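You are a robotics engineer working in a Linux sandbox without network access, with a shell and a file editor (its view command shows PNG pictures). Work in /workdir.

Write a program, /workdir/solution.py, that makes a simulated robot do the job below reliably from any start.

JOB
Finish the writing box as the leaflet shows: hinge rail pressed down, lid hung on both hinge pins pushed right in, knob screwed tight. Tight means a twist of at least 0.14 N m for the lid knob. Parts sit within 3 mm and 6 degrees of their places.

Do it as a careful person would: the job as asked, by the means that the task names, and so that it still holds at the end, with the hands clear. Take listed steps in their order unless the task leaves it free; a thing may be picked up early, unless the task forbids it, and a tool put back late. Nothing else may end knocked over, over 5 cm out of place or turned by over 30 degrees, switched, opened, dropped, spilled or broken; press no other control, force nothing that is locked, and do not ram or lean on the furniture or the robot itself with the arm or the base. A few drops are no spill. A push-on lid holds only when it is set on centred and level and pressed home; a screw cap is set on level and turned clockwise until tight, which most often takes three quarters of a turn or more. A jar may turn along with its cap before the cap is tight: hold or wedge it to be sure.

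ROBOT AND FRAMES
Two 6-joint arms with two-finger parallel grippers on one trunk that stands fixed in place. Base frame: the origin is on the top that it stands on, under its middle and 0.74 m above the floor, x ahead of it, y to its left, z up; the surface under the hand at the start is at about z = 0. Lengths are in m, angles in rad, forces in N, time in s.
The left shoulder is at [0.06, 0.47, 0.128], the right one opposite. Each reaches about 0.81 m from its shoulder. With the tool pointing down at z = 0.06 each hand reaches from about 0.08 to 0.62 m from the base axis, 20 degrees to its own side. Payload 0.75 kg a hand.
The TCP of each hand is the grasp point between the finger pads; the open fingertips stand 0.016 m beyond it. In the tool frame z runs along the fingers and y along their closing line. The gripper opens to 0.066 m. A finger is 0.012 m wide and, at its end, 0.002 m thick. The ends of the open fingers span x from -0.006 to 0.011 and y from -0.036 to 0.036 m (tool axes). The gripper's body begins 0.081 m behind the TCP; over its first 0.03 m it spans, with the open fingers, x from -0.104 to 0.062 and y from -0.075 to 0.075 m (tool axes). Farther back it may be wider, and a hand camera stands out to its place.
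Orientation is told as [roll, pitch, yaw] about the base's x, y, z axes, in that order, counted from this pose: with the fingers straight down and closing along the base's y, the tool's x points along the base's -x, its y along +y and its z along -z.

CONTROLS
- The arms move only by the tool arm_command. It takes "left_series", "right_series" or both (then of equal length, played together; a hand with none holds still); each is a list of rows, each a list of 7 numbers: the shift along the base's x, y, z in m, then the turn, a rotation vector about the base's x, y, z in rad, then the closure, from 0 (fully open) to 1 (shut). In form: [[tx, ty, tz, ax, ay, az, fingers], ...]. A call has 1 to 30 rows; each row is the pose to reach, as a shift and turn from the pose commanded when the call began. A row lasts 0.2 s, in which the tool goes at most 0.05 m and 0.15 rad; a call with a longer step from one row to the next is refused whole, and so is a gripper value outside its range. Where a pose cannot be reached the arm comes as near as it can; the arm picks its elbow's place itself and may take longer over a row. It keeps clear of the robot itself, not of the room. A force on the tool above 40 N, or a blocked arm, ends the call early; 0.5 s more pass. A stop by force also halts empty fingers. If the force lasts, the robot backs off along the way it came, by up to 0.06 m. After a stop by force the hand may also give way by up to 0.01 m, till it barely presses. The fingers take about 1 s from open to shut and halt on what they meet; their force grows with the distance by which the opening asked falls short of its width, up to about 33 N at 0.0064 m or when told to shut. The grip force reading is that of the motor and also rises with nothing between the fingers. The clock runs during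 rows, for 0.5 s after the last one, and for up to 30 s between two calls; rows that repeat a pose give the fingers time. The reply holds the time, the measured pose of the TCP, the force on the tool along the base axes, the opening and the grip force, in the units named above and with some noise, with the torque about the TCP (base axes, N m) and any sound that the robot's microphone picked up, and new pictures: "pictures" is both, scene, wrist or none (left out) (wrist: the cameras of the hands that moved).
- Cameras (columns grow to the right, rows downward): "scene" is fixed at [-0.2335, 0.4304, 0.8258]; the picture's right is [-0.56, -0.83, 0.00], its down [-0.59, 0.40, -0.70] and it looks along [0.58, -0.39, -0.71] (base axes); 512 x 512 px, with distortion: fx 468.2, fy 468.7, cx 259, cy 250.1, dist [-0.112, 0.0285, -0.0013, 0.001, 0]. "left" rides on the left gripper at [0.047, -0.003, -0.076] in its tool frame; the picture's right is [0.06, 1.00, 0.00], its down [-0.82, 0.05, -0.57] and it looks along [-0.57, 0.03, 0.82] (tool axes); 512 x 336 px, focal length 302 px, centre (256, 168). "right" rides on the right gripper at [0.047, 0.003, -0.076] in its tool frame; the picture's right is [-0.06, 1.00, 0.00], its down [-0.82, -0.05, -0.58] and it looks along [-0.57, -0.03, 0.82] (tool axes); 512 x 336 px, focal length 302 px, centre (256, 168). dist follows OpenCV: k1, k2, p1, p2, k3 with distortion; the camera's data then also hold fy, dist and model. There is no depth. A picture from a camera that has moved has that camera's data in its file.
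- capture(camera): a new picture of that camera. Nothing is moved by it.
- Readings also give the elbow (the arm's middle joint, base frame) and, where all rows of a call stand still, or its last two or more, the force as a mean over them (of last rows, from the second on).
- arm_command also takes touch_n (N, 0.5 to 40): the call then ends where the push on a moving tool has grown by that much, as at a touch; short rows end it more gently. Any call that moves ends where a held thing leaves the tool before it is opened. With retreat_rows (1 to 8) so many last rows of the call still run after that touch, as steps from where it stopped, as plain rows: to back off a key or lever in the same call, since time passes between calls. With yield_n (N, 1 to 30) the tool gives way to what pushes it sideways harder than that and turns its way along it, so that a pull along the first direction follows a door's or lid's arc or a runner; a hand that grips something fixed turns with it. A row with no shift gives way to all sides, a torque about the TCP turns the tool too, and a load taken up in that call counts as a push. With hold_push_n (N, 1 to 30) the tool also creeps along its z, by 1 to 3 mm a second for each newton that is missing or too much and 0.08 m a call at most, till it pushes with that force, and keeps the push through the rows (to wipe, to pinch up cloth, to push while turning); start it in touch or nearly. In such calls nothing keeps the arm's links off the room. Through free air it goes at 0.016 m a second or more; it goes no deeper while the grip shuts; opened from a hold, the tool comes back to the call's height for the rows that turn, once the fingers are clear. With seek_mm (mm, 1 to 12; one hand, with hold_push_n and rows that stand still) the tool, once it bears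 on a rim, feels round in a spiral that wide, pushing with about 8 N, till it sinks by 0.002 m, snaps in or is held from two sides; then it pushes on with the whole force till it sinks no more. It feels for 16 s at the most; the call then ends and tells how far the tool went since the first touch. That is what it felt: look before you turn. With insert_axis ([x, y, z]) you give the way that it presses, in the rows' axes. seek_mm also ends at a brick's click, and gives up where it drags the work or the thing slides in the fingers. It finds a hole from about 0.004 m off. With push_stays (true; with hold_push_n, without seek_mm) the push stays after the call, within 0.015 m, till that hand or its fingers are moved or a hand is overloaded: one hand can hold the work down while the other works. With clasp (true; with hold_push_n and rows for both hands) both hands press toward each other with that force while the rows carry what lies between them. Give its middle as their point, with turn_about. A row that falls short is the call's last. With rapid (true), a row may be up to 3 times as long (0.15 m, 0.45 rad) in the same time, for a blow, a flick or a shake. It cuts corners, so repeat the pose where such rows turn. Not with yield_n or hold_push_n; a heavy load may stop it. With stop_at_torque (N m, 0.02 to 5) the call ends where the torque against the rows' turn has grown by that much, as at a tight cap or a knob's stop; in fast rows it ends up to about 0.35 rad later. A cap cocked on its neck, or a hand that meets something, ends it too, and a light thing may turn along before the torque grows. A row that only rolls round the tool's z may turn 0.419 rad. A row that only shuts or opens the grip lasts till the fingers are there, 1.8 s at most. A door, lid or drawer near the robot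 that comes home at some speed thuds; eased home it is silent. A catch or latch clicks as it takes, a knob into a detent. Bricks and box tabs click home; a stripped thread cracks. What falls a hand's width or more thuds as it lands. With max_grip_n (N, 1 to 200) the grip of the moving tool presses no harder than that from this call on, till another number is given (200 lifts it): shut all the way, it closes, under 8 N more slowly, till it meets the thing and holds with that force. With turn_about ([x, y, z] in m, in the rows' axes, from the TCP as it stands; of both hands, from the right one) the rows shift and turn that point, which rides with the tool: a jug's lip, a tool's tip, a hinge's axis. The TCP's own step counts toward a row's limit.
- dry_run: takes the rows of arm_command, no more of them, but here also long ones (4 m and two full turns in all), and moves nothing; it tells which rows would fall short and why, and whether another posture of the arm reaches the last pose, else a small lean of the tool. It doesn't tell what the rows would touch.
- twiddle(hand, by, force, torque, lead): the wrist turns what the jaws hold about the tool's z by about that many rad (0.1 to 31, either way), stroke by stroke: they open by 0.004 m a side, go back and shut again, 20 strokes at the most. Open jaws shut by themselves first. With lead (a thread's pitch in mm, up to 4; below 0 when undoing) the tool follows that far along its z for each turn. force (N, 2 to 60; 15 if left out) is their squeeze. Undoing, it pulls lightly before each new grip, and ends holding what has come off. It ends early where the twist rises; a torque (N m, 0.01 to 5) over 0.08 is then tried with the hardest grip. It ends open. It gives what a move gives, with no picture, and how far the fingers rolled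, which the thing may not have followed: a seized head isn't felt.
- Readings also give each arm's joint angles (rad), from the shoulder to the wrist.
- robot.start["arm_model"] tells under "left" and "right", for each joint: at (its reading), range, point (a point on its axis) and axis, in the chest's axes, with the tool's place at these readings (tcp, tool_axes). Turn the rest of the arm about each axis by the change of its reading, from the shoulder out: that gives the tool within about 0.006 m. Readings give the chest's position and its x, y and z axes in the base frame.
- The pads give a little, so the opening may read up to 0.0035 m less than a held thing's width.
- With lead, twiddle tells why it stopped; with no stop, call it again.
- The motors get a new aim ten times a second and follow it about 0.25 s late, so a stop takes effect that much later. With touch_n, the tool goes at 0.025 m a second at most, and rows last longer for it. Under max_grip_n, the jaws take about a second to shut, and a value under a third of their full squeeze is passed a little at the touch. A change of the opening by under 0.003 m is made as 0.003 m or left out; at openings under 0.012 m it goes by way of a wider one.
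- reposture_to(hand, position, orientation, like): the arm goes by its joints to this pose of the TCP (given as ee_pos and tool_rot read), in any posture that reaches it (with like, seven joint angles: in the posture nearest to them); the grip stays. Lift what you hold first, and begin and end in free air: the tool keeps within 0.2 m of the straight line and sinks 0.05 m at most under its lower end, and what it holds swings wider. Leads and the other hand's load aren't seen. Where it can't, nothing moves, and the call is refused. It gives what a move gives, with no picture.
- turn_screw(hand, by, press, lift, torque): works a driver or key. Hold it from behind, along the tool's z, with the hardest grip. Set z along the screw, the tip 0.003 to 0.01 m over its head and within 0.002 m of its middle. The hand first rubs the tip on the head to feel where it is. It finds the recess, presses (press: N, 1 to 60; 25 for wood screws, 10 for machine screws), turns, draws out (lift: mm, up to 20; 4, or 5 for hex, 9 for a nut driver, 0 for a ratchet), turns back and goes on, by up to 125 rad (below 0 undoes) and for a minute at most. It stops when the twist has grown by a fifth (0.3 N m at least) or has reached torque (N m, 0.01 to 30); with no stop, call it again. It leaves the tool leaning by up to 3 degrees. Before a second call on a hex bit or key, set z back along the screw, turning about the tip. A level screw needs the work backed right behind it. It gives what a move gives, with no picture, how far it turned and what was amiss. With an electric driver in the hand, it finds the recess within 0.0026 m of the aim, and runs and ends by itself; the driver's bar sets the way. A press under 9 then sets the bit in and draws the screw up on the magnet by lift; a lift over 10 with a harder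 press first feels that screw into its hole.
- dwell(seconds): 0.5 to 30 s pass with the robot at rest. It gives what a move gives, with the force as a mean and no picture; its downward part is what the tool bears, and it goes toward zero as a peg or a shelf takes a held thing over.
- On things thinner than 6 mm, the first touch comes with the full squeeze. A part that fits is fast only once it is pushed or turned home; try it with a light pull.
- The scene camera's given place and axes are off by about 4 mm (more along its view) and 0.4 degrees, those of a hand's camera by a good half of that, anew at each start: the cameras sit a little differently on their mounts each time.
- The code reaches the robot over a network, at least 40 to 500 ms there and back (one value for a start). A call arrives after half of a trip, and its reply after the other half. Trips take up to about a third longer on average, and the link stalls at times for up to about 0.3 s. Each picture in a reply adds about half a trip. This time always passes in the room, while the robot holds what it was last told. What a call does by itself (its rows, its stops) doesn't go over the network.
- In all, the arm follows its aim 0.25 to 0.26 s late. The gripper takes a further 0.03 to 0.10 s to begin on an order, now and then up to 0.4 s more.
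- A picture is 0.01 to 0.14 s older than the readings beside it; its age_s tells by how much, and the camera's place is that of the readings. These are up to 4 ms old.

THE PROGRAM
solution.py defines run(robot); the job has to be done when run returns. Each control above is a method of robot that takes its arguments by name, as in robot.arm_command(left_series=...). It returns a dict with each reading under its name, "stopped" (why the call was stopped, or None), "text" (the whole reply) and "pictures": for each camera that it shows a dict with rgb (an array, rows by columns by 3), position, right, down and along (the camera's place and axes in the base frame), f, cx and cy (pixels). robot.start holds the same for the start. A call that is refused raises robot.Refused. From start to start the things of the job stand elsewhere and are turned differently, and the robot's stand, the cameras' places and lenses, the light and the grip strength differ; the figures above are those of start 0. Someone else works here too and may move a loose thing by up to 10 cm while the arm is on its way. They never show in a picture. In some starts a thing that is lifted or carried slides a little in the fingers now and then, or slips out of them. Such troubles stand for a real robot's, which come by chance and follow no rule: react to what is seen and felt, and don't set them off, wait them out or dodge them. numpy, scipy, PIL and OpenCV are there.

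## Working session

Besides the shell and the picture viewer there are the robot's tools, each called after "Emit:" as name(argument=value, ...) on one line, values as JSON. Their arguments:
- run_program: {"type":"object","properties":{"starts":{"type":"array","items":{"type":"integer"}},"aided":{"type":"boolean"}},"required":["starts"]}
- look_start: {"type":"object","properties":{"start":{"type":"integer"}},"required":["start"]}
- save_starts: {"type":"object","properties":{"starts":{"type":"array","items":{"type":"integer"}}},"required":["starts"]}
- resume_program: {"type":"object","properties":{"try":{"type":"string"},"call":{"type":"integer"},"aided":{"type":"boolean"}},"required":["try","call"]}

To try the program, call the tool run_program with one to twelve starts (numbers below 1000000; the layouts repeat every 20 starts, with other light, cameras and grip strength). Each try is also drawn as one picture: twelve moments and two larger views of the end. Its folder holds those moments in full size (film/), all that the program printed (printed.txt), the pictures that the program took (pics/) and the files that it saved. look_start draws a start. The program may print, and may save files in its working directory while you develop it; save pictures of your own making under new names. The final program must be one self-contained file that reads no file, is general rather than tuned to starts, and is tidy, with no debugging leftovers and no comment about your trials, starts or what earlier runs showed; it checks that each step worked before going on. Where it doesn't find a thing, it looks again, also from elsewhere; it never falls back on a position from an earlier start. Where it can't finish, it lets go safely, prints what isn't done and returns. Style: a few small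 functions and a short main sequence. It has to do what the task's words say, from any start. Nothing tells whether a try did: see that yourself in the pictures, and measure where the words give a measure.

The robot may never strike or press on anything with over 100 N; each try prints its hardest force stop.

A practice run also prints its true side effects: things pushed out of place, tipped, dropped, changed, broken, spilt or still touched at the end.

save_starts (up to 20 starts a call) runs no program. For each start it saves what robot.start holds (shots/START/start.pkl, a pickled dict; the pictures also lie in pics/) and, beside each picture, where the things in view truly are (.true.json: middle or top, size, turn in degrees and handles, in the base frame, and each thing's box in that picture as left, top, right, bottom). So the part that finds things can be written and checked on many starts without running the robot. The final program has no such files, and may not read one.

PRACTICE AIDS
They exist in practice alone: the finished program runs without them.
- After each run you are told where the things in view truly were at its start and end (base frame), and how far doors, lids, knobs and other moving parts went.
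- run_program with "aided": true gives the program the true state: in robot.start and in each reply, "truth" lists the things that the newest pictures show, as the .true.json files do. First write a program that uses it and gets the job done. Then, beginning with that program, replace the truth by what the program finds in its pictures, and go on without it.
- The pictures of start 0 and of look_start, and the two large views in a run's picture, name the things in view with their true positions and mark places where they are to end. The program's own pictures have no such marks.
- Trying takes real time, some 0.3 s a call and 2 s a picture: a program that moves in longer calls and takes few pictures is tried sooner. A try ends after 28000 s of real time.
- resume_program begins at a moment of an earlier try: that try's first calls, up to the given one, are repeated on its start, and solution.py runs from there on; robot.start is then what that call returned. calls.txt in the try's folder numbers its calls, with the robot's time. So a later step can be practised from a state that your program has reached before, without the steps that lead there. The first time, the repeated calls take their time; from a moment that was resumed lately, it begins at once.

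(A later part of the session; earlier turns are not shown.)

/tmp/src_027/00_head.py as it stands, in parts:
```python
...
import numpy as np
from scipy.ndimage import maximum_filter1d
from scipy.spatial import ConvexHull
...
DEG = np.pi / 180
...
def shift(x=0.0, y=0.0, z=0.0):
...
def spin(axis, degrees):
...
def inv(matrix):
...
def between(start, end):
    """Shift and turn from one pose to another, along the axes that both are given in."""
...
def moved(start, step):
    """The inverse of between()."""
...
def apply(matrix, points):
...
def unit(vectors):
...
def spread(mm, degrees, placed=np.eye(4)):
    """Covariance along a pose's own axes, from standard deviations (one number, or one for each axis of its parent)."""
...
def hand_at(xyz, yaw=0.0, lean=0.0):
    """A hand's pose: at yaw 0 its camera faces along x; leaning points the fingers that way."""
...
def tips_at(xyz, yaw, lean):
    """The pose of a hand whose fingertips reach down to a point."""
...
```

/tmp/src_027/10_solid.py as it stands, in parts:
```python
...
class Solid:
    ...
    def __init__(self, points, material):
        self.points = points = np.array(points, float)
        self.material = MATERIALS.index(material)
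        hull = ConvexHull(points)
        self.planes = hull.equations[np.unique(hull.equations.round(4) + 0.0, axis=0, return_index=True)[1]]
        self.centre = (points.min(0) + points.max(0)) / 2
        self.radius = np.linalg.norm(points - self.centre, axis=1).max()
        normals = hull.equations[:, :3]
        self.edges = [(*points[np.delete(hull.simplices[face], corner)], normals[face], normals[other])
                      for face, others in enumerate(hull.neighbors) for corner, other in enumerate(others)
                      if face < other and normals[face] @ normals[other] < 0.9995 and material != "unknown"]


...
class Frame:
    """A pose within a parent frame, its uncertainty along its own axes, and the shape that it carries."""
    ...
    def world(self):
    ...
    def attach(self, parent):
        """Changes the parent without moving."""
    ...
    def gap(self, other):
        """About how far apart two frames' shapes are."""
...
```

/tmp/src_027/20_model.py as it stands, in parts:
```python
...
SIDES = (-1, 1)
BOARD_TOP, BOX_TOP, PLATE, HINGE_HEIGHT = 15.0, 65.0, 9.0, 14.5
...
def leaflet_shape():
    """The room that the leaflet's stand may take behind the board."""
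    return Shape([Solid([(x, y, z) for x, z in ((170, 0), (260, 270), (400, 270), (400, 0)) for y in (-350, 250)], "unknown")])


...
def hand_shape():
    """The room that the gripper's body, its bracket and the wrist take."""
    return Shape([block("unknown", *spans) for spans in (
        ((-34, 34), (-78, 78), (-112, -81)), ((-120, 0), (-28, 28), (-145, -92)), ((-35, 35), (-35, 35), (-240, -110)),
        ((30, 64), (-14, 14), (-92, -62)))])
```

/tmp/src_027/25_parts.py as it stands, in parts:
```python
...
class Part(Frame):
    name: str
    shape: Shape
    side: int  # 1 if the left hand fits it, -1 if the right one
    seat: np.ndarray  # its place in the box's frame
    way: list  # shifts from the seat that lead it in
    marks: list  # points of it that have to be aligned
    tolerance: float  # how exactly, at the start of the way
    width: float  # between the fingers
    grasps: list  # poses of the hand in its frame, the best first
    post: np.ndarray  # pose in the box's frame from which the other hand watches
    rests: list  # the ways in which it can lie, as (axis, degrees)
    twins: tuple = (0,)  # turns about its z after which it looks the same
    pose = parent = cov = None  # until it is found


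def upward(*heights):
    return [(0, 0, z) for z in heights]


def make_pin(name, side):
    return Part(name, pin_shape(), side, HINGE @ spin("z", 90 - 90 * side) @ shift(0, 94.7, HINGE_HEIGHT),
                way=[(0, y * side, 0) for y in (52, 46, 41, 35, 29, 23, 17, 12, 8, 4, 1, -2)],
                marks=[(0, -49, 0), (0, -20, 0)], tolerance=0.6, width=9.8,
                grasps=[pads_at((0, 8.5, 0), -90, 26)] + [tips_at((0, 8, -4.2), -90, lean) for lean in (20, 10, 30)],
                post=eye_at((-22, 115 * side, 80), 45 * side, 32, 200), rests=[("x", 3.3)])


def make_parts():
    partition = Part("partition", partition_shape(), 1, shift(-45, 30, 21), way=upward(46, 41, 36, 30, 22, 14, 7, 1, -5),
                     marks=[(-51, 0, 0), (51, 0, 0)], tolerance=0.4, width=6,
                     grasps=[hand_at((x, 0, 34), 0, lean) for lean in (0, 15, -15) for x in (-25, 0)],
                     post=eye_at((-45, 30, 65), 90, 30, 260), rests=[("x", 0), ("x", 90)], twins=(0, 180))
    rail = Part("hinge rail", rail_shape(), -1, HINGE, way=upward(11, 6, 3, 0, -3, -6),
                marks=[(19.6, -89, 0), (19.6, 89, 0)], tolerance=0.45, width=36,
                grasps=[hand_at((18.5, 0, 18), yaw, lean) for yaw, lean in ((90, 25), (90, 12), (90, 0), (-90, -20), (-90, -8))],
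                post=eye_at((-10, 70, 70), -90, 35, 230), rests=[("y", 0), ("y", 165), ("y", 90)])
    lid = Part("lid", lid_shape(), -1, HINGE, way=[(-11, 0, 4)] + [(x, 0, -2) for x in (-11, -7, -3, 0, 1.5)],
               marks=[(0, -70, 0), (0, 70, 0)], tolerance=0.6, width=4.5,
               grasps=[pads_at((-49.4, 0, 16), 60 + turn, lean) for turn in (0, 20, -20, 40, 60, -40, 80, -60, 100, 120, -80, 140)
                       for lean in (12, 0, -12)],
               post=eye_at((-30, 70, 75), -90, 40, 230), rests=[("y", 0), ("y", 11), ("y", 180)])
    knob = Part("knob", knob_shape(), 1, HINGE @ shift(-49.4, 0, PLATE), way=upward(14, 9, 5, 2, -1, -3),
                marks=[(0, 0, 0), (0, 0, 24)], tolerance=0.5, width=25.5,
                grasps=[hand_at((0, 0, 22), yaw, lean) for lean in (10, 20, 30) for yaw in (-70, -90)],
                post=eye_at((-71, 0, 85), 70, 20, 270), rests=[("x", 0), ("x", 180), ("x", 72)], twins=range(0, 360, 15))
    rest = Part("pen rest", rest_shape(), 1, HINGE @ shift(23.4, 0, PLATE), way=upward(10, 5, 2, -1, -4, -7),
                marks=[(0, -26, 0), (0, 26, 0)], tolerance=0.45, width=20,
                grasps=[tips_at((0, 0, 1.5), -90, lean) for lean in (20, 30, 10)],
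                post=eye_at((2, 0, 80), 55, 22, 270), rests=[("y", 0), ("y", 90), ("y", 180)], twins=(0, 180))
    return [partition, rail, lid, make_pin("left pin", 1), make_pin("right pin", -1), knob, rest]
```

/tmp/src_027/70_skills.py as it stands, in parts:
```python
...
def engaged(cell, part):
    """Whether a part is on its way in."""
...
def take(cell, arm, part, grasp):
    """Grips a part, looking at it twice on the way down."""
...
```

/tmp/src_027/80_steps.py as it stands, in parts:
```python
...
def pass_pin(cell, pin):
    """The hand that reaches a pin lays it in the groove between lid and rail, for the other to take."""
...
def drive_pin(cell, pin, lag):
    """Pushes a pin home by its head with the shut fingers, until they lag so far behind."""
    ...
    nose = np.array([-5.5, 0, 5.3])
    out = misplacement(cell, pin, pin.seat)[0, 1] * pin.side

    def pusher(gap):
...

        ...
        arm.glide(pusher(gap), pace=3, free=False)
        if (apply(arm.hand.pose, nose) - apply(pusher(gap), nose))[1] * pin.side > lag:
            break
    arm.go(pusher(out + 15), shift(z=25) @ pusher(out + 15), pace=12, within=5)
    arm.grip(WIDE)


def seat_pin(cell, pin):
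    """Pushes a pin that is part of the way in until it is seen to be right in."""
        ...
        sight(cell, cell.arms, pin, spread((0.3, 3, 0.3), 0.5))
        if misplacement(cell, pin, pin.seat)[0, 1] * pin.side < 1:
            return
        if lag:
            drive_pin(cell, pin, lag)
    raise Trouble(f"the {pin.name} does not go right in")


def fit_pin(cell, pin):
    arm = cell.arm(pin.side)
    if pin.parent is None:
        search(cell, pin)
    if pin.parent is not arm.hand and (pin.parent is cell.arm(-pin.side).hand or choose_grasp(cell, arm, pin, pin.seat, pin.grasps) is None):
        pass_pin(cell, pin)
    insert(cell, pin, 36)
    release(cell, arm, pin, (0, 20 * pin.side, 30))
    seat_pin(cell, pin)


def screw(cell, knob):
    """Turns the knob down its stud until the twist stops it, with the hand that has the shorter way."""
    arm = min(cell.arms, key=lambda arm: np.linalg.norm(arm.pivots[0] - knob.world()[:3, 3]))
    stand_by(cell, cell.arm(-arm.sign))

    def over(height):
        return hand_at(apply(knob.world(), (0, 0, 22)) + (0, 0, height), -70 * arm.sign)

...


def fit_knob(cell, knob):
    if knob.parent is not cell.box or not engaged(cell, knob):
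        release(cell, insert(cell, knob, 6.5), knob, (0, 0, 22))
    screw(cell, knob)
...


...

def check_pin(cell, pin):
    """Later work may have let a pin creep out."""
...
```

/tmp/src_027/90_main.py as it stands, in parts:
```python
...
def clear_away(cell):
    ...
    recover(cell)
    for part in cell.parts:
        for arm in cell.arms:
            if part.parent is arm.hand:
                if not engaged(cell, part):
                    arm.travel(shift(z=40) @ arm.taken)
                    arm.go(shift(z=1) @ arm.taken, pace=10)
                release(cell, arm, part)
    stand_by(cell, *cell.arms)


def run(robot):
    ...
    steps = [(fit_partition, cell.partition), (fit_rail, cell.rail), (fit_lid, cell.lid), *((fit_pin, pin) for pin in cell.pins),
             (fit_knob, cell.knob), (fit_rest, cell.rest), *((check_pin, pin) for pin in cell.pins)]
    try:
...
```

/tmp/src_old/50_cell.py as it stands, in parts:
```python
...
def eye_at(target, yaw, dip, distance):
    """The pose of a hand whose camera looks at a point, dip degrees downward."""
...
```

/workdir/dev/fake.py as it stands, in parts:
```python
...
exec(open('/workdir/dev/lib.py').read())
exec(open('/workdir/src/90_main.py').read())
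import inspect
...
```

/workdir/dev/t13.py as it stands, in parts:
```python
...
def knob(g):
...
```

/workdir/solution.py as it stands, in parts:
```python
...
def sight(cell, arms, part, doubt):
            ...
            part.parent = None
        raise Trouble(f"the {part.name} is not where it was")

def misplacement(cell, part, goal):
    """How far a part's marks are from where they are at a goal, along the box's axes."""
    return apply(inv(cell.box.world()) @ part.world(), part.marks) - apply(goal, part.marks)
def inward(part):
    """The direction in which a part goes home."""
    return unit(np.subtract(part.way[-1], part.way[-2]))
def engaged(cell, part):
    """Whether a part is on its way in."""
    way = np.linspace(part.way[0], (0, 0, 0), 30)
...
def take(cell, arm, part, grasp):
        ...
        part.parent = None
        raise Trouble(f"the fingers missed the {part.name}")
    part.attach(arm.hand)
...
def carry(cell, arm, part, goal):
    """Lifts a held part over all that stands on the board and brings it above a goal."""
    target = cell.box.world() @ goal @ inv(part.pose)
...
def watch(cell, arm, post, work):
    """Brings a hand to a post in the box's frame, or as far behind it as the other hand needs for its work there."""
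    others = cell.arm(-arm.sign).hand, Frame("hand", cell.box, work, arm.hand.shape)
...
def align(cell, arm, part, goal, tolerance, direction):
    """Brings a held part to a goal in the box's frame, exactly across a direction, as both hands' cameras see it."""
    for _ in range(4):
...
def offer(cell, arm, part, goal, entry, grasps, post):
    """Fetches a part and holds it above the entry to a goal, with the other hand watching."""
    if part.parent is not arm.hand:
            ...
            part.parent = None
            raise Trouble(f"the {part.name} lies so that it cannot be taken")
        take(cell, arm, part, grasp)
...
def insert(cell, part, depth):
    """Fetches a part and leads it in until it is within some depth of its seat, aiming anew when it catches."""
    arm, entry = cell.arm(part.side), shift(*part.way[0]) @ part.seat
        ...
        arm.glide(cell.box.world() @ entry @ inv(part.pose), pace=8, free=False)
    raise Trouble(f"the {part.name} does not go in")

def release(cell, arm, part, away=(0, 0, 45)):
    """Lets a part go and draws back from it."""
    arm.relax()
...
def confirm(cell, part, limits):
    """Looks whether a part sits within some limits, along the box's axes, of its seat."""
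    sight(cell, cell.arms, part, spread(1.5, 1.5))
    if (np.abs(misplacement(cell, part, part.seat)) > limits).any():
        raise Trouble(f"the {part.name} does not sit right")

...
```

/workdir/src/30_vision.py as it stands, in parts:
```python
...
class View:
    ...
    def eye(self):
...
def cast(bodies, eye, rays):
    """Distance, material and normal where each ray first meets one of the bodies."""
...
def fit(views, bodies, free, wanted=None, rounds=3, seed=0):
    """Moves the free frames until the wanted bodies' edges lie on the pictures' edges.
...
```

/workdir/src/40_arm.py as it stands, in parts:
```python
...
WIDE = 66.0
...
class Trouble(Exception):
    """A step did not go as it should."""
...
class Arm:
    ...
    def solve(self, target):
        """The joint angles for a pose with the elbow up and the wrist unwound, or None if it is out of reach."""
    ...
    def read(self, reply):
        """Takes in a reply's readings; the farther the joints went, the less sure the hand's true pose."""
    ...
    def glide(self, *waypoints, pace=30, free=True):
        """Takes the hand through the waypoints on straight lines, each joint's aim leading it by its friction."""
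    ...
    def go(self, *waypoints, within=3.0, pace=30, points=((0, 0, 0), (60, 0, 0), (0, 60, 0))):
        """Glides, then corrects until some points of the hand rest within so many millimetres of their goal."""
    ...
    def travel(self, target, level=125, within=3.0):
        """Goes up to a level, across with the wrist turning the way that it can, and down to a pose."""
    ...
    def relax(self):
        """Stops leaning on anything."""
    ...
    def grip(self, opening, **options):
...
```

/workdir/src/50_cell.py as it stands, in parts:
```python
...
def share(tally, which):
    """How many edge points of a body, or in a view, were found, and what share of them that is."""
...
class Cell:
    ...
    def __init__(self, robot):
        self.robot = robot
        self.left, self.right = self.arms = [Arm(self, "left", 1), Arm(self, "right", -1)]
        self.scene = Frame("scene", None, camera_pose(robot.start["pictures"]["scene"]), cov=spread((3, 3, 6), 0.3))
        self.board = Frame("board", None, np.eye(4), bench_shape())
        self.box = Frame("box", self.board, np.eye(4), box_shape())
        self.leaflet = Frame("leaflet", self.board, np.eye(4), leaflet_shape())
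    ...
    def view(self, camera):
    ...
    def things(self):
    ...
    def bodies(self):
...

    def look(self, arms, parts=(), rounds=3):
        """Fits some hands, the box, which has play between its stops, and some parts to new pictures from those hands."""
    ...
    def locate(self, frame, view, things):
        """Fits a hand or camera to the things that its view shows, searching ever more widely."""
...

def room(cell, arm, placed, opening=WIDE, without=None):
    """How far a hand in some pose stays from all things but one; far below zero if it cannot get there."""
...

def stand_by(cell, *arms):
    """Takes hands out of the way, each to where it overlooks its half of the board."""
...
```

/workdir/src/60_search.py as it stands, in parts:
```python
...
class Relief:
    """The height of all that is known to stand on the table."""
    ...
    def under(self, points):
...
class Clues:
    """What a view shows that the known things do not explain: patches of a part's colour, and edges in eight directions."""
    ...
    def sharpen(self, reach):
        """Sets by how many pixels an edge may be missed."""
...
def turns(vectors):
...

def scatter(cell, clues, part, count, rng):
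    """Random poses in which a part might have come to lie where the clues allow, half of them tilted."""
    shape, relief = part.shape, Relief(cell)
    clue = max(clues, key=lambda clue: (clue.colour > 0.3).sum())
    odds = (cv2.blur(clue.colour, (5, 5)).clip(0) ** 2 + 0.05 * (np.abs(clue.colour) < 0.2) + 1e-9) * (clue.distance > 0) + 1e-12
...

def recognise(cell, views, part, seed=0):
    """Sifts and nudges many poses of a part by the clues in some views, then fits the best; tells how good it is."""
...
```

```bash
cd /workdir; python3 - <<'EOF'
import re
def sub(path, old, new, count=1):
    s = open(path).read()
    assert old in s, (path, old)
    open(path, "w").write(s.replace(old, new, count))

sub("src/10_solid.py", ' < 0.9995 and material != "unknown"]', ' < 0.9995]')
sub("src/20_model.py", 'for y in (-350, 250)], "unknown")])', 'for y in (-350, 250)], "unknown")], 10)')
sub("src/20_model.py", '((30, 64), (-14, 14), (-92, -62)))])', '((30, 64), (-14, 14), (-92, -62)))], 4)')

s = open("src/25_parts.py").read()
s = s.replace('''    rests: list  # the ways in which it can lie, as (axis, degrees)
    twins: tuple = (0,)  # turns about its z after which it looks the same
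    pose = parent = cov = None  # until it is found
''', '''    rests: list  # the ways in which it can lie, as (axis, degrees)
    pinches: list  # where else it can be held: point, closing line and width
    twins: list  # turns after which it looks the same
    pose = parent = cov = None  # until it is found

    def lose(self):
        """Keeps the last known pose as a hint of where to look."""
        self.pose, self.parent = self.world(), None

    def centre(self):
        return apply(self.world(), self.shape.middle)
''')
s = s.replace('''def make_pin(name, side):''', '''def all_round(axis, step):
    return [spin(axis, degrees) for degrees in range(0, 360, step)]


def flips(middle):
    """Half turns about the three axes through a point."""
    return [shift(*middle) @ spin(axis, 180) @ inv(shift(*middle)) for axis in "zxy"]


def make_pin(name, side):''')
s = s.replace('''rests=[("x", 3.3)])''', '''rests=[("x", 3.3)],
                pinches=[((0, 6, 0), "x", 9.8), ((0, -25, 0), "x", 4.6)], twins=all_round("y", 6))''')
s = s.replace('''rests=[("x", 0), ("x", 90)], twins=(0, 180))''', '''rests=[("x", 0), ("x", 90)],
                     pinches=[((x, 0, 21), "z", 42) for x in (0, 12, 24)] + [((x, 0, 33), "y", 6) for x in (0, 25, 43)],
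                     twins=[np.eye(4)] + flips((0, 0, 21)))''')
s = s.replace('''rests=[("y", 0), ("y", 165), ("y", 90)])''', '''rests=[("y", 0), ("y", 165), ("y", 90)],
                pinches=[pinch for y in (0, 38, -38) for pinch in (((18.5, y, 4.5), "x", 36), ((8, y, 4.5), "z", 9), ((29, y, 4.5), "z", 9))],
                twins=[np.eye(4)])''')
s = s.replace('''rests=[("y", 0), ("y", 11), ("y", 180)])''', '''rests=[("y", 0), ("y", 11), ("y", 180)],
               pinches=[((x, y, 4.5), "z", 9) for x, y in ((-45, 83), (-45, -83), (-12, 0))] + [((-89.5, 0, -9), "x", 8)],
               twins=[np.eye(4)])''')
s = s.replace('''("x", 72)], twins=range(0, 360, 15))''', '''("x", 72)],
                pinches=[((0, 0, 17), "y", 25.5), ((0, 0, 2), "y", 16)], twins=all_round("z", 15))''')
s = s.replace('''("y", 180)], twins=(0, 180))''', '''("y", 180)],
                pinches=[((0, y, 7.5), axis, width) for y in (0, 28) for axis, width in (("x", 20), ("z", 15))], twins=all_round("z", 180))''')
open("src/25_parts.py", "w").write(s)

s = open("src/50_cell.py").read()
s = s.replace('''    def look(self, arms''', '''    def holder(self, part):
        return next((arm for arm in self.arms if part.parent is arm.hand), None)

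    def look(self, arms''')
a, b = s.index("def room("), s.index("def stand_by(")
s = s[:a] + '''def pieces(arm, placed, opening):
    """The body and the fingers of a hand, were it in some pose."""
    return [Frame("hand", None, placed, arm.hand.shape)] + [
        Frame("finger", None, placed @ shift(y=k * opening / 2), finger.shape) for finger, k in zip(arm.fingers, SIDES)]


def room(cell, arm, placed, opening=WIDE, without=None):
    """How far a hand in some pose stays from all things but one; far below zero if it cannot get there."""
    if arm.solve(placed) is None:
        return -99
    return min(piece.gap(thing) for piece in pieces(arm, placed, opening) for thing in cell.things() + [cell.leaflet] if thing is not without)


''' + s[b:]
s = s.replace('''    def holder(self, part):''', '''    def nearest(self, point):
        return min(self.arms, key=lambda arm: np.linalg.norm(arm.pivots[0] - point))

    def holder(self, part):''')
s = s.replace('''        self.box = Frame("box"''', '''        self.rng = np.random.default_rng(0)
        self.box = Frame("box"''') if False else s
s = s.replace('''        self.robot = robot
''', '''        self.robot, self.rng = robot, np.random.default_rng(0)
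''')
open("src/50_cell.py", "w").write(s)

s = open("src/60_search.py").read()
a = s.index("def recognise(")
s = s[:a].replace("def scatter(cell, clues, part, count, rng):", "def scatter(cell, clues, part, count):").replace(
    "    shape, relief = part.shape, Relief(cell)\n", "    shape, relief, rng = part.shape, Relief(cell), cell.rng\n") + '''def sift(cell, views, part):
    """Nudges and thins out many poses of a part by the clues in some views; returns those left, the best first."""
    shape, rng, clues = part.shape, cell.rng, [Clues(cell, view, part) for view in views]
    index = rng.choice(np.flatnonzero([shape.solids[k].material == shape.solids[0].material for k in shape.solid]), 120)
    inner = 0.85 * shape.points[index[:40]] + 0.15 * shape.points[index[40:80]]

    def score(poses):
        return np.concatenate([np.mean([clue.score(chunk, shape, index, inner) for clue in clues], axis=0)
                               for chunk in np.array_split(poses, len(poses) // 2000 + 1)])

    poses = scatter(cell, clues, part, 60000)
    for reach, keep, nudge in ((11, 400, 6), (11, 300, 5), (9, 200, 4), (7, 150, 3), (7, 100, 2), (5, 80, 1.5), (5, 60, 1), (3, 60, 0)):
        for clue in clues:
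            clue.sharpen(reach)
        poses = poses[np.argsort(-score(poses))[:keep]]
        steps = rng.normal(0, nudge, (keep * 40, 6)) * (rng.random((keep * 40, 6)) < 0.5)
        steps[::40] = 0
        nudges = turns(steps[:, 3:] * 1.5 / np.ptp(shape.corners, axis=0).max())
        nudges[:, :3, 3] = steps[:, :3]
        tries = np.repeat(poses @ shift(*shape.middle), 40, axis=0) @ nudges @ shift(*-shape.middle)
        poses = tries[40 * np.arange(keep) + score(tries).reshape(keep, 40).argmax(1)]
    return poses


def recognise(cell, views, part):
    """Fits a lost part to some views from its likeliest poses and from its seat; keeps the best and tells how good it is."""
    poses, guesses, results = sift(cell, views, part), [], []
    while len(poses) and len(guesses) < 6:
        guesses.append(poses[0])
        poses = poses[np.abs((poses - poses[0])[:, :3] @ np.c_[part.shape.corners, np.ones(len(part.shape.corners))].T).max((1, 2)) > 8]
    guesses += [guesses[0] @ flip for flip in flips(part.shape.middle)]
    guesses += [cell.box.world() @ shift(*step) @ part.seat for step in [(0, 0, 0), *part.way[2:-2:2]]]
    part.parent = cell.board
    for guess in guesses:
        part.pose, part.cov = inv(cell.board.pose) @ guess, spread(2, 3)
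        found, portion = share(fit(views, cell.things(), [part], [part]), part)
        afloat = 0 if engaged(cell, part) else abs(min(part.gap(thing) for thing in cell.things() if thing is not part))
        results.append((portion * found / (found + 8) - 0.03 * max(afloat - 1.5, 0), part.pose, part.cov))
    quality, part.pose, part.cov = max(results, key=lambda result: result[0])
    return quality


def keep(cell, view):
    """Makes a view independent of where the hands go next."""
    view.frame = Frame(view.frame.name, None, view.frame.world())
    view.hands = [Frame(body.name, None, body.world(), body.shape) for body in cell.bodies() if body not in cell.things()]
    return view


def views_from(cell, arm, places, count):
    """Pictures from the first few of some poses that a hand can take."""
    views = []
    for placed in places:
        if len(views) < count and room(cell, arm, placed) > 20:
            arm.travel(placed, within=10)
            cell.look([arm])
            views.append(keep(cell, cell.views[0]))
    stand_by(cell, arm)
    return views


def close_views(cell, part):
    """Two pictures, from different sides, of where a lost part is thought to be."""
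    middle = np.minimum(part.centre(), (np.inf, np.inf, BOX_TOP))
    arm = cell.nearest(middle)
    out = middle - arm.pivots[0]
    heading = np.arctan2(out[1], out[0]) / DEG + cell.rng.uniform(-10, 10)
    distance = 150 + 0.6 * np.ptp(part.shape.corners, axis=0).max()
    return views_from(cell, arm, [eye_at(middle, heading + turn * arm.sign, dip, distance + back) @ shift(x=0.15 * distance)
                                  for back in (0, 40) for turn, dip in ((0, 55), (-50, 55), (50, 55), (0, 70), (0, 40), (-90, 70))], 2)


def overviews(cell, part):
    """Pictures of the table from more and more places, beginning where a part was last known to be."""
    if part.pose is not None:
        yield close_views(cell, part)
    arms = [cell.arm(part.side), cell.arm(-part.side)]
    for arm in arms:
        cell.look([arm])
        yield [keep(cell, cell.views[0])]
    cell.locate(cell.scene, view := cell.view(cell.scene), cell.things())
    yield [keep(cell, view)]
    for x, y, yaw, dip in ((-20, 60, -70, 70), (60, 200, -90, 65), (-130, 80, -100, 75), (-20, 330, 0, 80), (60, 20, -60, 60)):
        for arm in arms:
            yield views_from(cell, arm, [cell.board.pose @ eye_at((x, y * arm.sign, BOARD_TOP), yaw * arm.sign, dip, 300)], 1)


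def search(cell, part):
    """Finds a lost part, first roughly and then from near by."""
    stand_by(cell, *cell.arms)
    for views in overviews(cell, part):
        if views and recognise(cell, views, part) > 0.35:
            part.lose()
            if (views := close_views(cell, part)) and recognise(cell, views, part) > 0.55:
                return
        part.lose()
    raise Trouble(f"the {part.name} is nowhere to be seen")
'''
open("src/60_search.py", "w").write(s)
EOF
cat > src/65_grasps.py <<'EOF'


# ---------------------------------------------------------------- choosing grasps

SLACK = 17  # by how much more than a part's width the fingers open


@dataclass
class Grasp:
    arm: Arm
    pose: np.ndarray  # of the hand in the part's frame
    width: float
    slack: float = SLACK

    def turned(self, twin):
        return Grasp(self.arm, twin @ self.pose, self.width, self.slack)


def clearance(cell, part, placed, grasp):
    """How much room a hand has to come down on a part in some pose and to grip it."""
    return min(room(cell, grasp.arm, shift(z=z) @ placed @ grasp.pose, grasp.width + slack, part)
               for z, slack in ((0, 0), (0, grasp.slack), (15, grasp.slack), (40, grasp.slack)))


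def direct_grasp(cell, part, grasps):
    """The best of some grasps that can be taken where a part lies, or None; turns the part's frame to suit it."""
    options = []
    for twin in part.twins:
        placed = part.world() @ twin
        for rank, grasp in enumerate(grasps):
            if (joints := grasp.arm.solve(placed @ grasp.pose)) is not None:
                options.append((0.25 * rank + 0.3 * abs(joints[3]) + 0.15 * abs(joints[5]) + 3 * np.hypot(*placed[:2, 2]), twin, grasp))
    best = (-2.0, np.eye(4), None)
    for _, twin, grasp in sorted(options, key=lambda option: option[0])[:60]:
        if best[0] < 3 and (clear := clearance(cell, part, part.world() @ twin, grasp)) > best[0] + 1:
            best = (clear, twin, grasp)
    part.pose = part.pose @ best[1]
    return best[2]


def any_grasps(arm, part):
    """Grasps from all round at a part's pinches, whichever way the part looks the same."""
    lines = {"x": spin("z", 90), "y": np.eye(4), "z": spin("x", 90)}
    grasps = [Grasp(arm, shift(*point) @ lines[axis] @ turn @ flip @ shift(-3.1, 0, -depth), width, 8 if width > 40 else 12)
              for point, axis, width in part.pinches for turn in all_round("y", 15) for flip in all_round("z", 180) for depth in (9, 13)]
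    grasps = [grasp for grasp in grasps if min(piece.gap(part) for piece in pieces(arm, part.world() @ grasp.pose, grasp.width)) > -1.5]
    return [grasp.turned(twin) for grasp in grasps for twin in part.twins]


def meeting(cell, part, first, second):
    """A pose in the air in which the two hands can hold a part at once, or None."""
    left, right = (grasp.pose[:3, 2] for grasp in sorted((first, second), key=lambda grasp: -grasp.arm.sign))
    if not -0.55 < left @ right < 0.55:
        return None
    for slacks in ((0, 0), (0, second.slack), (first.slack, 0)):
        ones, others = (pieces(grasp.arm, grasp.pose, grasp.width + slack) for grasp, slack in zip((first, second), slacks))
        if any(one.gap(other) < (4 if one.name == other.name == "finger" else 12) for one in ones for other in others):
            return None
    level, y, z = np.eye(4), unit(right - left), -unit(left + right)
    level[:3, :3] = np.cross(y, z), y, z
    for tilt in (0, 20, -20, 40):
        placed = shift(290, 0, 190) @ spin("y", -tilt) @ level @ shift(*-part.shape.middle)
        if all(room(cell, grasp.arm, placed @ grasp.pose @ shift(z=-back), without=part) > 15 for grasp in (first, second) for back in (0, 70)):
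            return placed


def relay(cell, part, grasps):
    """Grasps of the two hands in turn that bring a part from how it lies into one of some grasps, or None."""
    def some(items, count):
        return [items[k] for k in cell.rng.permutation(len(items))[:count]]

    choices, liftable = {arm: any_grasps(arm, part) for arm in cell.arms}, {}
    for arm in cell.arms:
        axes = [(part.world() @ grasp.pose)[2] for grasp in choices[arm]]
        upright = [grasp for grasp, axis in zip(choices[arm], axes) if axis[2] < -0.6 and abs(axis[1]) < max(0.13, -0.5 * grasp.width / -100 * 0)]
        rated = [(min(clearance(cell, part, part.world(), grasp), 2), grasp) for grasp in some(upright, 150)]
        liftable[arm] = [grasp for clear, grasp in sorted(rated, key=lambda pair: -pair[0]) if clear > -1]
    chains = [([grasp.turned(twin)], twin) for grasp in grasps for twin in part.twins]
    for _ in range(3):
        arm = cell.arm(-chains[0][0][0].arm.sign)
        for grasp in liftable[arm][:30]:
            for chain, twin in some(chains, 40):
                if meeting(cell, part, grasp, chain[0]) is not None:
                    part.pose = part.pose @ twin
                    return [link.turned(inv(twin)) for link in [grasp] + chain]
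        chains = [([grasp] + chain, twin) for grasp in some(choices[arm], 300) for chain, twin in some(chains, 2)
                  if meeting(cell, part, grasp, chain[0]) is not None]
        if not chains:
            break
EOF
```

```text
(no output)
```

```bash
cd /workdir; python3 - <<'EOF'
s = open("src/65_grasps.py").read()
a, b = s.index("        axes = [("), s.index("        liftable[arm] =")
s = s[:a] + '''        steep = [grasp for grasp in choices[arm] if part.world()[2, :3] @ grasp.pose[:3, 2] < -0.65]
        rated = [(min(clearance(cell, part, part.world(), grasp), 2), grasp) for grasp in some(steep, 300)]
''' + s[b:]
open("src/65_grasps.py", "w").write(s)
EOF
cat > src/70_skills.py <<'EOF'


# ---------------------------------------------------------------- taking, carrying and putting

def sight(cell, arms, part, doubt):
    """Fits a part, taken to be where it was with some doubt, to new pictures; it is lost if they do not show it."""
    guess, part.cov = part.pose, doubt
    tally = cell.look(arms, [part])
    found, portion = share(tally, part)
    if portion < 0.7 or min(share(tally, view)[1] for view in cell.views) < 0.45:
        results = []
        for wider in (0, 0, 1, 1, 2, 2, 2, 3, 3, 3, 4, 4):
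            step = wider * np.linalg.cholesky(doubt) @ cell.rng.normal(size=6)
            part.pose, part.cov = guess @ pose(step[:3], step[3:]), doubt
            found, portion = share(fit(cell.views, cell.bodies(), [part], [part], seed=len(results)), part)
            results.append((portion * found / (found + 4) - 0.02 * wider, found, portion, part.pose, part.cov))
        _, found, portion, part.pose, part.cov = max(results, key=lambda result: result[0])
    if found < 5 or portion < 0.52:
        part.pose, part.cov = guess, doubt
        if not cell.holder(part):
            part.lose()
        raise Trouble(f"the {part.name} is not where it was")


def misplacement(cell, part, goal):
    """How far a part's marks are from where they are at a goal, along the box's axes."""
    return apply(inv(cell.box.world()) @ part.world(), part.marks) - apply(goal, part.marks)


def inward(part):
    """The direction in which a part goes home."""
    return unit(np.subtract(part.way[-1], part.way[-2]))


def engaged(cell, part):
    """Whether a part is on its way in."""
    way = np.linspace(part.way[0], (0, 0, 0), 30)
    return np.linalg.norm(misplacement(cell, part, part.seat) - way[:, None], axis=2).max(1).min() < 5


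def to_go(cell, part):
    """How far a part still has to go in; without end if it has not begun to."""
    return -(misplacement(cell, part, part.seat) @ inward(part)).min() if engaged(cell, part) else np.inf


def holds(grasp):
    return abs(grasp.arm.opening - (grasp.width - 1)) < 2


def take(cell, part, grasp):
    """Grips a part, from above where it lies or straight out of the other hand, looking at it twice on the way."""
    arm = grasp.arm

    def before(distance):
        placed = part.world() @ grasp.pose
        return placed @ shift(z=-distance) if cell.holder(part) else shift(z=distance) @ placed

    arm.travel(before(55))
    sight(cell, [arm], part, 2 * part.cov + spread((3, 3, 0.5), (0.3, 0.3, 2), part.world()))
    arm.grip(grasp.width + grasp.slack)
    arm.go(before(22))
    sight(cell, [arm], part, part.cov + spread((1.5, 1.5, 0.3), (0.2, 0.2, 1), part.world()))
    arm.go(before(0), within=1.2, pace=12)
    arm.grip(0)
    if not holds(grasp):
        if not cell.holder(part):
            part.lose()
        raise Trouble(f"the fingers missed the {part.name}")
    part.attach(arm.hand)


def hand_over(cell, part, first, second):
    """Passes a part from one hand to the other in the air."""
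    giver = first.arm
    stand_by(cell, second.arm)
    target = meeting(cell, part, first, second) @ first.pose
    giver.glide(shift(z=20) @ giver.hand.pose, pace=10)
    giver.travel(target, level=target[2, 3], within=5)
    sight(cell, [giver], part, spread(2.5, 2.5))
    part.cov = spread(2, 1.5)
    take(cell, part, second)
    giver.grip(first.width + first.slack)
    giver.go(giver.hand.pose @ shift(z=-60), pace=12, within=8)
    giver.grip(WIDE)


def drag(cell, part):
    """Slides a part that no hand can take to where it lies freer, with the fingertips pressed on it."""
    placed, points, middle = part.world(), apply(part.world(), part.shape.probes), part.centre()
    top = middle + (0, 0, 100 - cast([part], middle + (0, 0, 100), np.array([[0, 0, -1.0]]))[0][0])
    part.lose()
    relief, arm = Relief(cell), cell.nearest(middle)
    level = np.abs(relief.heights - points[:, 2].min()) < 3
    relief.heights = np.minimum(3 * (distance_transform_edt(level) - distance_transform_edt(~level)), 30)
    steps = cell.rng.uniform(-1, 1, (3000, 6)) * (45, 45, 0, 0, 0, 0.6)
    step = max(steps, key=lambda step: sum(weight * np.percentile(relief.under(apply(moved(shift(*middle), k * step), points - middle)), 3)
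                                           for k, weight in ((0.5, 0.3), (1, 1))) - 0.05 * np.linalg.norm(step[:3]))
    opening = min(0.4 * np.ptp(part.shape.corners, axis=0).max(), 40)
    along = placed[:3, np.ptp(part.shape.corners, axis=0).argmax()]
    start = max((tips_at(top, np.arctan2(along[1], along[0]) / DEG + 90 * k, lean) for k in SIDES for lean in (0, 15, -15)),
                key=lambda start: min(room(cell, arm, start, opening), room(cell, arm, moved(start, step), opening), 3))
    if room(cell, arm, start, opening) > -1:
        stand_by(cell, cell.arm(-arm.sign))
        arm.travel(shift(z=30) @ start)
        cell.look([arm])
        arm.grip(opening)
        arm.go(shift(z=3) @ start, within=1.5, pace=12)
        arm.glide(shift(z=-7) @ start, shift(z=-7) @ moved(start, step), pace=4, free=False)
        recover(cell)


def fetch(cell, arm, part, goal, poses):
    """Gets a part into a hand, in one of some poses that suits a goal; the other hand helps if it lies awkwardly."""
    if not cell.holder(part):
        if part.parent is None:
            search(cell, part)
        grasps = [Grasp(arm, placed, part.width) for placed in poses]
        grasps = [grasp for grasp in grasps if clearance(cell, part, cell.box.world() @ goal, grasp) > -1.5]
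        part.holds = [grasp] if (grasp := direct_grasp(cell, part, grasps)) else relay(cell, part, grasps)
        if not part.holds:
            drag(cell, part)
            raise Trouble(f"the {part.name} lies so that it cannot be taken")
        stand_by(cell, cell.arm(-part.holds[0].arm.sign))
        take(cell, part, part.holds[0])
        part.origin = part.centre()
    while len(part.holds) > 1:
        if cell.holder(part) is part.holds[0].arm:
            hand_over(cell, part, *part.holds[:2])
        part.holds.pop(0)


def carry(cell, arm, part, goal):
    """Lifts a held part over all that stands on the board and brings it above a goal."""
    target = cell.box.world() @ goal @ inv(part.pose)
    top = max(apply(thing.world(), thing.shape.corners)[:, 2].max() for thing in cell.things() if thing is not part)
    hangs = max(placed[2, 3] - apply(placed @ part.pose, part.shape.corners)[:, 2].min() for placed in (arm.hand.pose, target))
    level = max(top + 14 + max(hangs, 18), target[2, 3])
    arm.glide(shift(z=min(30, max(level - arm.hand.pose[2, 3], 1))) @ arm.hand.pose, pace=10)
    arm.travel(shift(z=level - target[2, 3]) @ target, level)


def watch(cell, arm, post, work):
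    """Brings a hand to a post in the box's frame, or as far behind it as the other hand needs for its work there."""
    others = cell.arm(-arm.sign).hand, Frame("hand", cell.box, work, arm.hand.shape)
    for back in range(0, 121, 15):
        placed = cell.box.world() @ post @ shift(0.57 * back, 0, -0.82 * back)
        if min(Frame("hand", None, placed, arm.hand.shape).gap(other) for other in others) > 20:
            break
    if np.linalg.norm(between(arm.hand.pose, placed)) > 15:
        arm.travel(placed, within=8)


def align(cell, arm, part, goal, tolerance, direction):
    """Brings a held part to a goal in the box's frame, exactly across a direction, as both hands' cameras see it."""
    for _ in range(4):
        arm.go(cell.box.world() @ goal @ inv(part.pose), within=tolerance, pace=15, points=apply(part.pose, part.marks))
        sight(cell, cell.arms, part, spread(1.2, 1.2))
        error = misplacement(cell, part, goal)
        if np.linalg.norm(np.cross(error, direction), axis=1).max() < 1.3 * tolerance and np.abs(error @ direction).max() < 2:
            break


def offer(cell, arm, part, goal, entry, poses, post):
    """Fetches a part and holds it above the entry to a goal, with the other hand watching."""
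    fetch(cell, arm, part, goal, poses)
    if not engaged(cell, part):
        stand_by(cell, cell.arm(-arm.sign))
        carry(cell, arm, part, entry)
    watch(cell, cell.arm(-arm.sign), post, goal @ inv(part.pose))
    sight(cell, cell.arms, part, spread(2.5, 2.5))


def feed(cell, arm, part):
    """Leads a held part along its way in short steps, until it lags."""
    direction = inward(part)
    for step in part.way[1:]:
        goal = shift(*step) @ part.seat
        arm.glide(cell.box.world() @ goal @ inv(part.pose), pace=3, free=False)
        if -(misplacement(cell, part, goal) @ direction).mean() > 4.5 + 2 * abs(direction[2]):
            break
    sight(cell, cell.arms, part, spread(1.5, 1.2))


def insert(cell, part, depth):
    """Fetches a part and leads it in until it is within some depth of its seat, aiming anew when it catches."""
    arm, entry = cell.arm(part.side), shift(*part.way[0]) @ part.seat
    offer(cell, arm, part, part.seat, entry, part.grasps, part.post)
    if to_go(cell, part) < min(depth, 1):
        return arm
    for _ in range(5):
        align(cell, arm, part, entry, part.tolerance, inward(part))
        feed(cell, arm, part)
        if to_go(cell, part) < depth:
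            return arm
        arm.relax()
        arm.glide(cell.box.world() @ entry @ inv(part.pose), pace=8, free=False)
    raise Trouble(f"the {part.name} does not go in")


def release(cell, arm, part, away=(0, 0, 45)):
    """Lets a part go and draws back from it."""
    arm.relax()
    arm.grip(min(arm.opening + SLACK + 1, WIDE))
    part.attach(cell.box)
    arm.go(shift(*away) @ arm.hand.pose, pace=15, within=5)
    arm.grip(WIDE)


def confirm(cell, part, limits):
    """Looks whether a part sits within some limits, along the box's axes, of its seat."""
    sight(cell, cell.arms, part, spread(1.5, 1.5))
    if (np.abs(misplacement(cell, part, part.seat)) > limits).any():
        raise Trouble(f"the {part.name} does not sit right")


def recover(cell):
    """Stops all leaning, notices what has slipped out of a hand, and draws back the hands that hold nothing."""
    for arm in cell.arms:
        arm.relax()
        held = next((part for part in cell.parts if part.parent is arm.hand), None)
        if held:
            arm.grip(0)
            if any(holds(grasp) for grasp in held.holds if grasp.arm is arm):
                continue
            held.lose()
        if arm.closure > 0:
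            arm.grip(min(arm.opening + 10, WIDE))
            height = arm.hand.pose[2, 3]
            arm.go(shift(z=135 - height) @ arm.hand.pose if height < 130 else arm.hand.pose @ shift(z=-40), pace=15, within=10)
            arm.grip(WIDE)
EOF
python3 - <<'EOF'
def sub(path, old, new, count=1):
    s = open(path).read()
    assert old in s, (path, old)
    open(path, "w").write(s.replace(old, new, count))
sub("/workdir/src/00_head.py", "import maximum_filter1d", "import distance_transform_edt, maximum_filter1d")
sub("/workdir/src/25_parts.py", "    pose = parent = cov = None  # until it is found\n", "    pose = parent = cov = None  # until it is found\n    holds = origin = None  # the grasps in which it is and will be held, and where it was taken from\n")
p = "/workdir/src/80_steps.py"
sub(p, '''        if (apply(arm.hand.pose, nose) - apply(pusher(gap), nose))[1] * pin.side > lag:
            break
''', '''        behind = (apply(arm.hand.pose, nose) - apply(pusher(gap), nose))[1] * pin.side
        if behind > lag:
            break
    pin.pose = inv(pin.parent.world()) @ cell.box.world() @ pin.seat @ shift(y=np.clip(gap + behind, 0, out))
''')
sub(p, '''    out = misplacement(cell, pin, pin.seat)[0, 1] * pin.side
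''', '''    out = to_go(cell, pin)
''')
sub(p, '''        if misplacement(cell, pin, pin.seat)[0, 1] * pin.side < 1:
            return
        if lag:
''', '''        if to_go(cell, pin) < 1:
            return
        if lag and engaged(cell, pin):
''')
s = open(p).read()
a, b = s.index("def fit_pin("), s.index("def screw(")
s = s[:a] + '''def fit_pin(cell, pin):
    arm = cell.arm(pin.side)
    if pin.parent is None:
        search(cell, pin)
    if cell.holder(pin) or to_go(cell, pin) > 38:
        grasp = pin.holds[-1] if cell.holder(pin) else direct_grasp(cell, pin, [Grasp(arm, placed, pin.width) for placed in pin.grasps])
        if grasp is None or grasp.arm is not arm:
            pass_pin(cell, pin)
        release(cell, insert(cell, pin, 36), pin, (0, 20 * pin.side, 30))
    else:
        stand_by(cell, cell.arm(-pin.side))
        arm.travel(cell.box.world() @ pin.seat @ hand_at((0, 35 + to_go(cell, pin), 35), -90, 22))
        watch(cell, cell.arm(-pin.side), pin.post, pin.seat @ pin.grasps[0])
    seat_pin(cell, pin)


''' + s[b:]
s = s[:s.index("def check_pin(")].rstrip() + "\n"
s = s.replace("    arm = min(cell.arms, key=lambda arm: np.linalg.norm(arm.pivots[0] - knob.world()[:3, 3]))\n", "    arm = cell.nearest(knob.centre())\n")
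s = s.replace('''    if knob.parent is not cell.box or not engaged(cell, knob):
''', '''    if knob.parent is None:
        search(cell, knob)
    if cell.holder(knob) or to_go(cell, knob) > 7:
''')
open(p, "w").write(s)
p = "/workdir/src/90_main.py"
sub(p, "*((check_pin, pin) for pin in cell.pins)]", "*((fit_pin, pin) for pin in cell.pins)]")
sub(p, "tries=6", "tries=8")
s = open(p).read()
a, b = s.index("    for part in cell.parts:\n        for arm"), s.index("    stand_by(cell, *cell.arms)")
s = s[:a] + '''    for part in cell.parts:
        if arm := cell.holder(part):
            if not engaged(cell, part):
                over = shift(*part.origin - part.centre()) @ arm.hand.pose
                lowest = min(apply(body.world(), body.shape.corners)[:, 2].min() for body in (part, *arm.fingers))
                over = shift(z=max(BOARD_TOP - lowest + part.centre()[2] - part.origin[2], 0) + 1) @ over
                arm.travel(shift(z=40) @ over)
                arm.go(over, pace=10)
            release(cell, arm, part)
''' + s[b:]
open(p, "w").write(s)
EOF
cat src/80_steps.py | sed -n 45,150p
```

```text
    grasps = [spin("x", -3.3) @ tips_at((0, 9, -4.4), 90, lean) for lean in (12, 0, -12, 22)]
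    offer(cell, arm, pin, goal, goal, grasps, eye_at((-22, 0, 80), 55 * arm.sign, 25, 290))
    align(cell, arm, pin, shift(z=4) @ goal, 0.8, (0, 0, -1))
    arm.glide(cell.box.world() @ shift(z=-1.5) @ goal @ inv(pin.pose), pace=3, free=False)
    release(cell, arm, pin)
    sight(cell, cell.arms, pin, spread(2, 3))


def drive_pin(cell, pin, lag):
    """Pushes a pin home by its head with the shut fingers, until they lag so far behind."""
    arm = cell.arm(pin.side)
    nose = np.array([-5.5, 0, 5.3])
    out = to_go(cell, pin)

    def pusher(gap):
        return cell.box.world() @ pin.seat @ hand_at((0, 14.6 + gap, 0), -90, 22) @ shift(*-nose)

    arm.travel(shift(z=25) @ pusher(out + 15), level=110)
    sight(cell, [arm], pin, spread((0.3, 2, 0.3), 0.5))
    arm.grip(0)
    arm.go(pusher(out + 6), within=0.8, pace=12, points=[nose])
    for gap in np.linspace(out, -lag, int((out + lag) / 2.5) + 2):
        arm.glide(pusher(gap), pace=3, free=False)
        behind = (apply(arm.hand.pose, nose) - apply(pusher(gap), nose))[1] * pin.side
        if behind > lag:
            break
    pin.pose = inv(pin.parent.world()) @ cell.box.world() @ pin.seat @ shift(y=np.clip(gap + behind, 0, out))
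    arm.go(pusher(out + 15), shift(z=25) @ pusher(out + 15), pace=12, within=5)
    arm.grip(WIDE)


def seat_pin(cell, pin):
    """Pushes a pin that is part of the way in until it is seen to be right in."""
    for lag in (4, 5, 6, 7, None):
        sight(cell, cell.arms, pin, spread((0.3, 3, 0.3), 0.5))
        if to_go(cell, pin) < 1:
            return
        if lag and engaged(cell, pin):
            drive_pin(cell, pin, lag)
    raise Trouble(f"the {pin.name} does not go right in")


def fit_pin(cell, pin):
    arm = cell.arm(pin.side)
    if pin.parent is None:
        search(cell, pin)
    if cell.holder(pin) or to_go(cell, pin) > 38:
        grasp = pin.holds[-1] if cell.holder(pin) else direct_grasp(cell, pin, [Grasp(arm, placed, pin.width) for placed in pin.grasps])
        if grasp is None or grasp.arm is not arm:
            pass_pin(cell, pin)
        release(cell, insert(cell, pin, 36), pin, (0, 20 * pin.side, 30))
    else:
        stand_by(cell, cell.arm(-pin.side))
        arm.travel(cell.box.world() @ pin.seat @ hand_at((0, 35 + to_go(cell, pin), 35), -90, 22))
        watch(cell, cell.arm(-pin.side), pin.post, pin.seat @ pin.grasps[0])
    seat_pin(cell, pin)


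def screw(cell, knob):
    """Turns the knob down its stud until the twist stops it, with the hand that has the shorter way."""
    arm = cell.nearest(knob.centre())
    stand_by(cell, cell.arm(-arm.sign))

    def over(height):
        return hand_at(apply(knob.world(), (0, 0, 22)) + (0, 0, height), -70 * arm.sign)

    for _ in range(6):
        arm.travel(over(22), level=110)
        sight(cell, [arm], knob, spread((0.7, 0.7, 2), 0.5))
        arm.grip(knob.width + SLACK)
        arm.go(over(0), within=0.8, pace=8)
        tight = arm.twiddle(by=31, force=15, torque=0.22, lead=0.7)
        arm.grip(knob.width + SLACK)
        if tight:
            break
    else:
        raise Trouble("the knob does not come tight")
    arm.go(shift(z=25) @ arm.hand.pose, pace=15, within=5)
    arm.travel(over(25))
    arm.grip(WIDE)
    watch(cell, cell.arm(-arm.sign), eye_at((-71, 0, 85), 70 * arm.sign, 20, 270), inv(cell.box.world()) @ over(0))


def fit_knob(cell, knob):
    if knob.parent is None:
        search(cell, knob)
    if cell.holder(knob) or to_go(cell, knob) > 7:
        release(cell, insert(cell, knob, 6.5), knob, (0, 0, 22))
    screw(cell, knob)
    confirm(cell, knob, (2, 2, 1.2))


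def fit_rest(cell, part):
    arm = insert(cell, part, 5.3)
    press(arm, 15)
    confirm(cell, part, (2, 2, 2))
    release(cell, arm, part)
    confirm(cell, part, (1.5, 1.5, 1.2))
```

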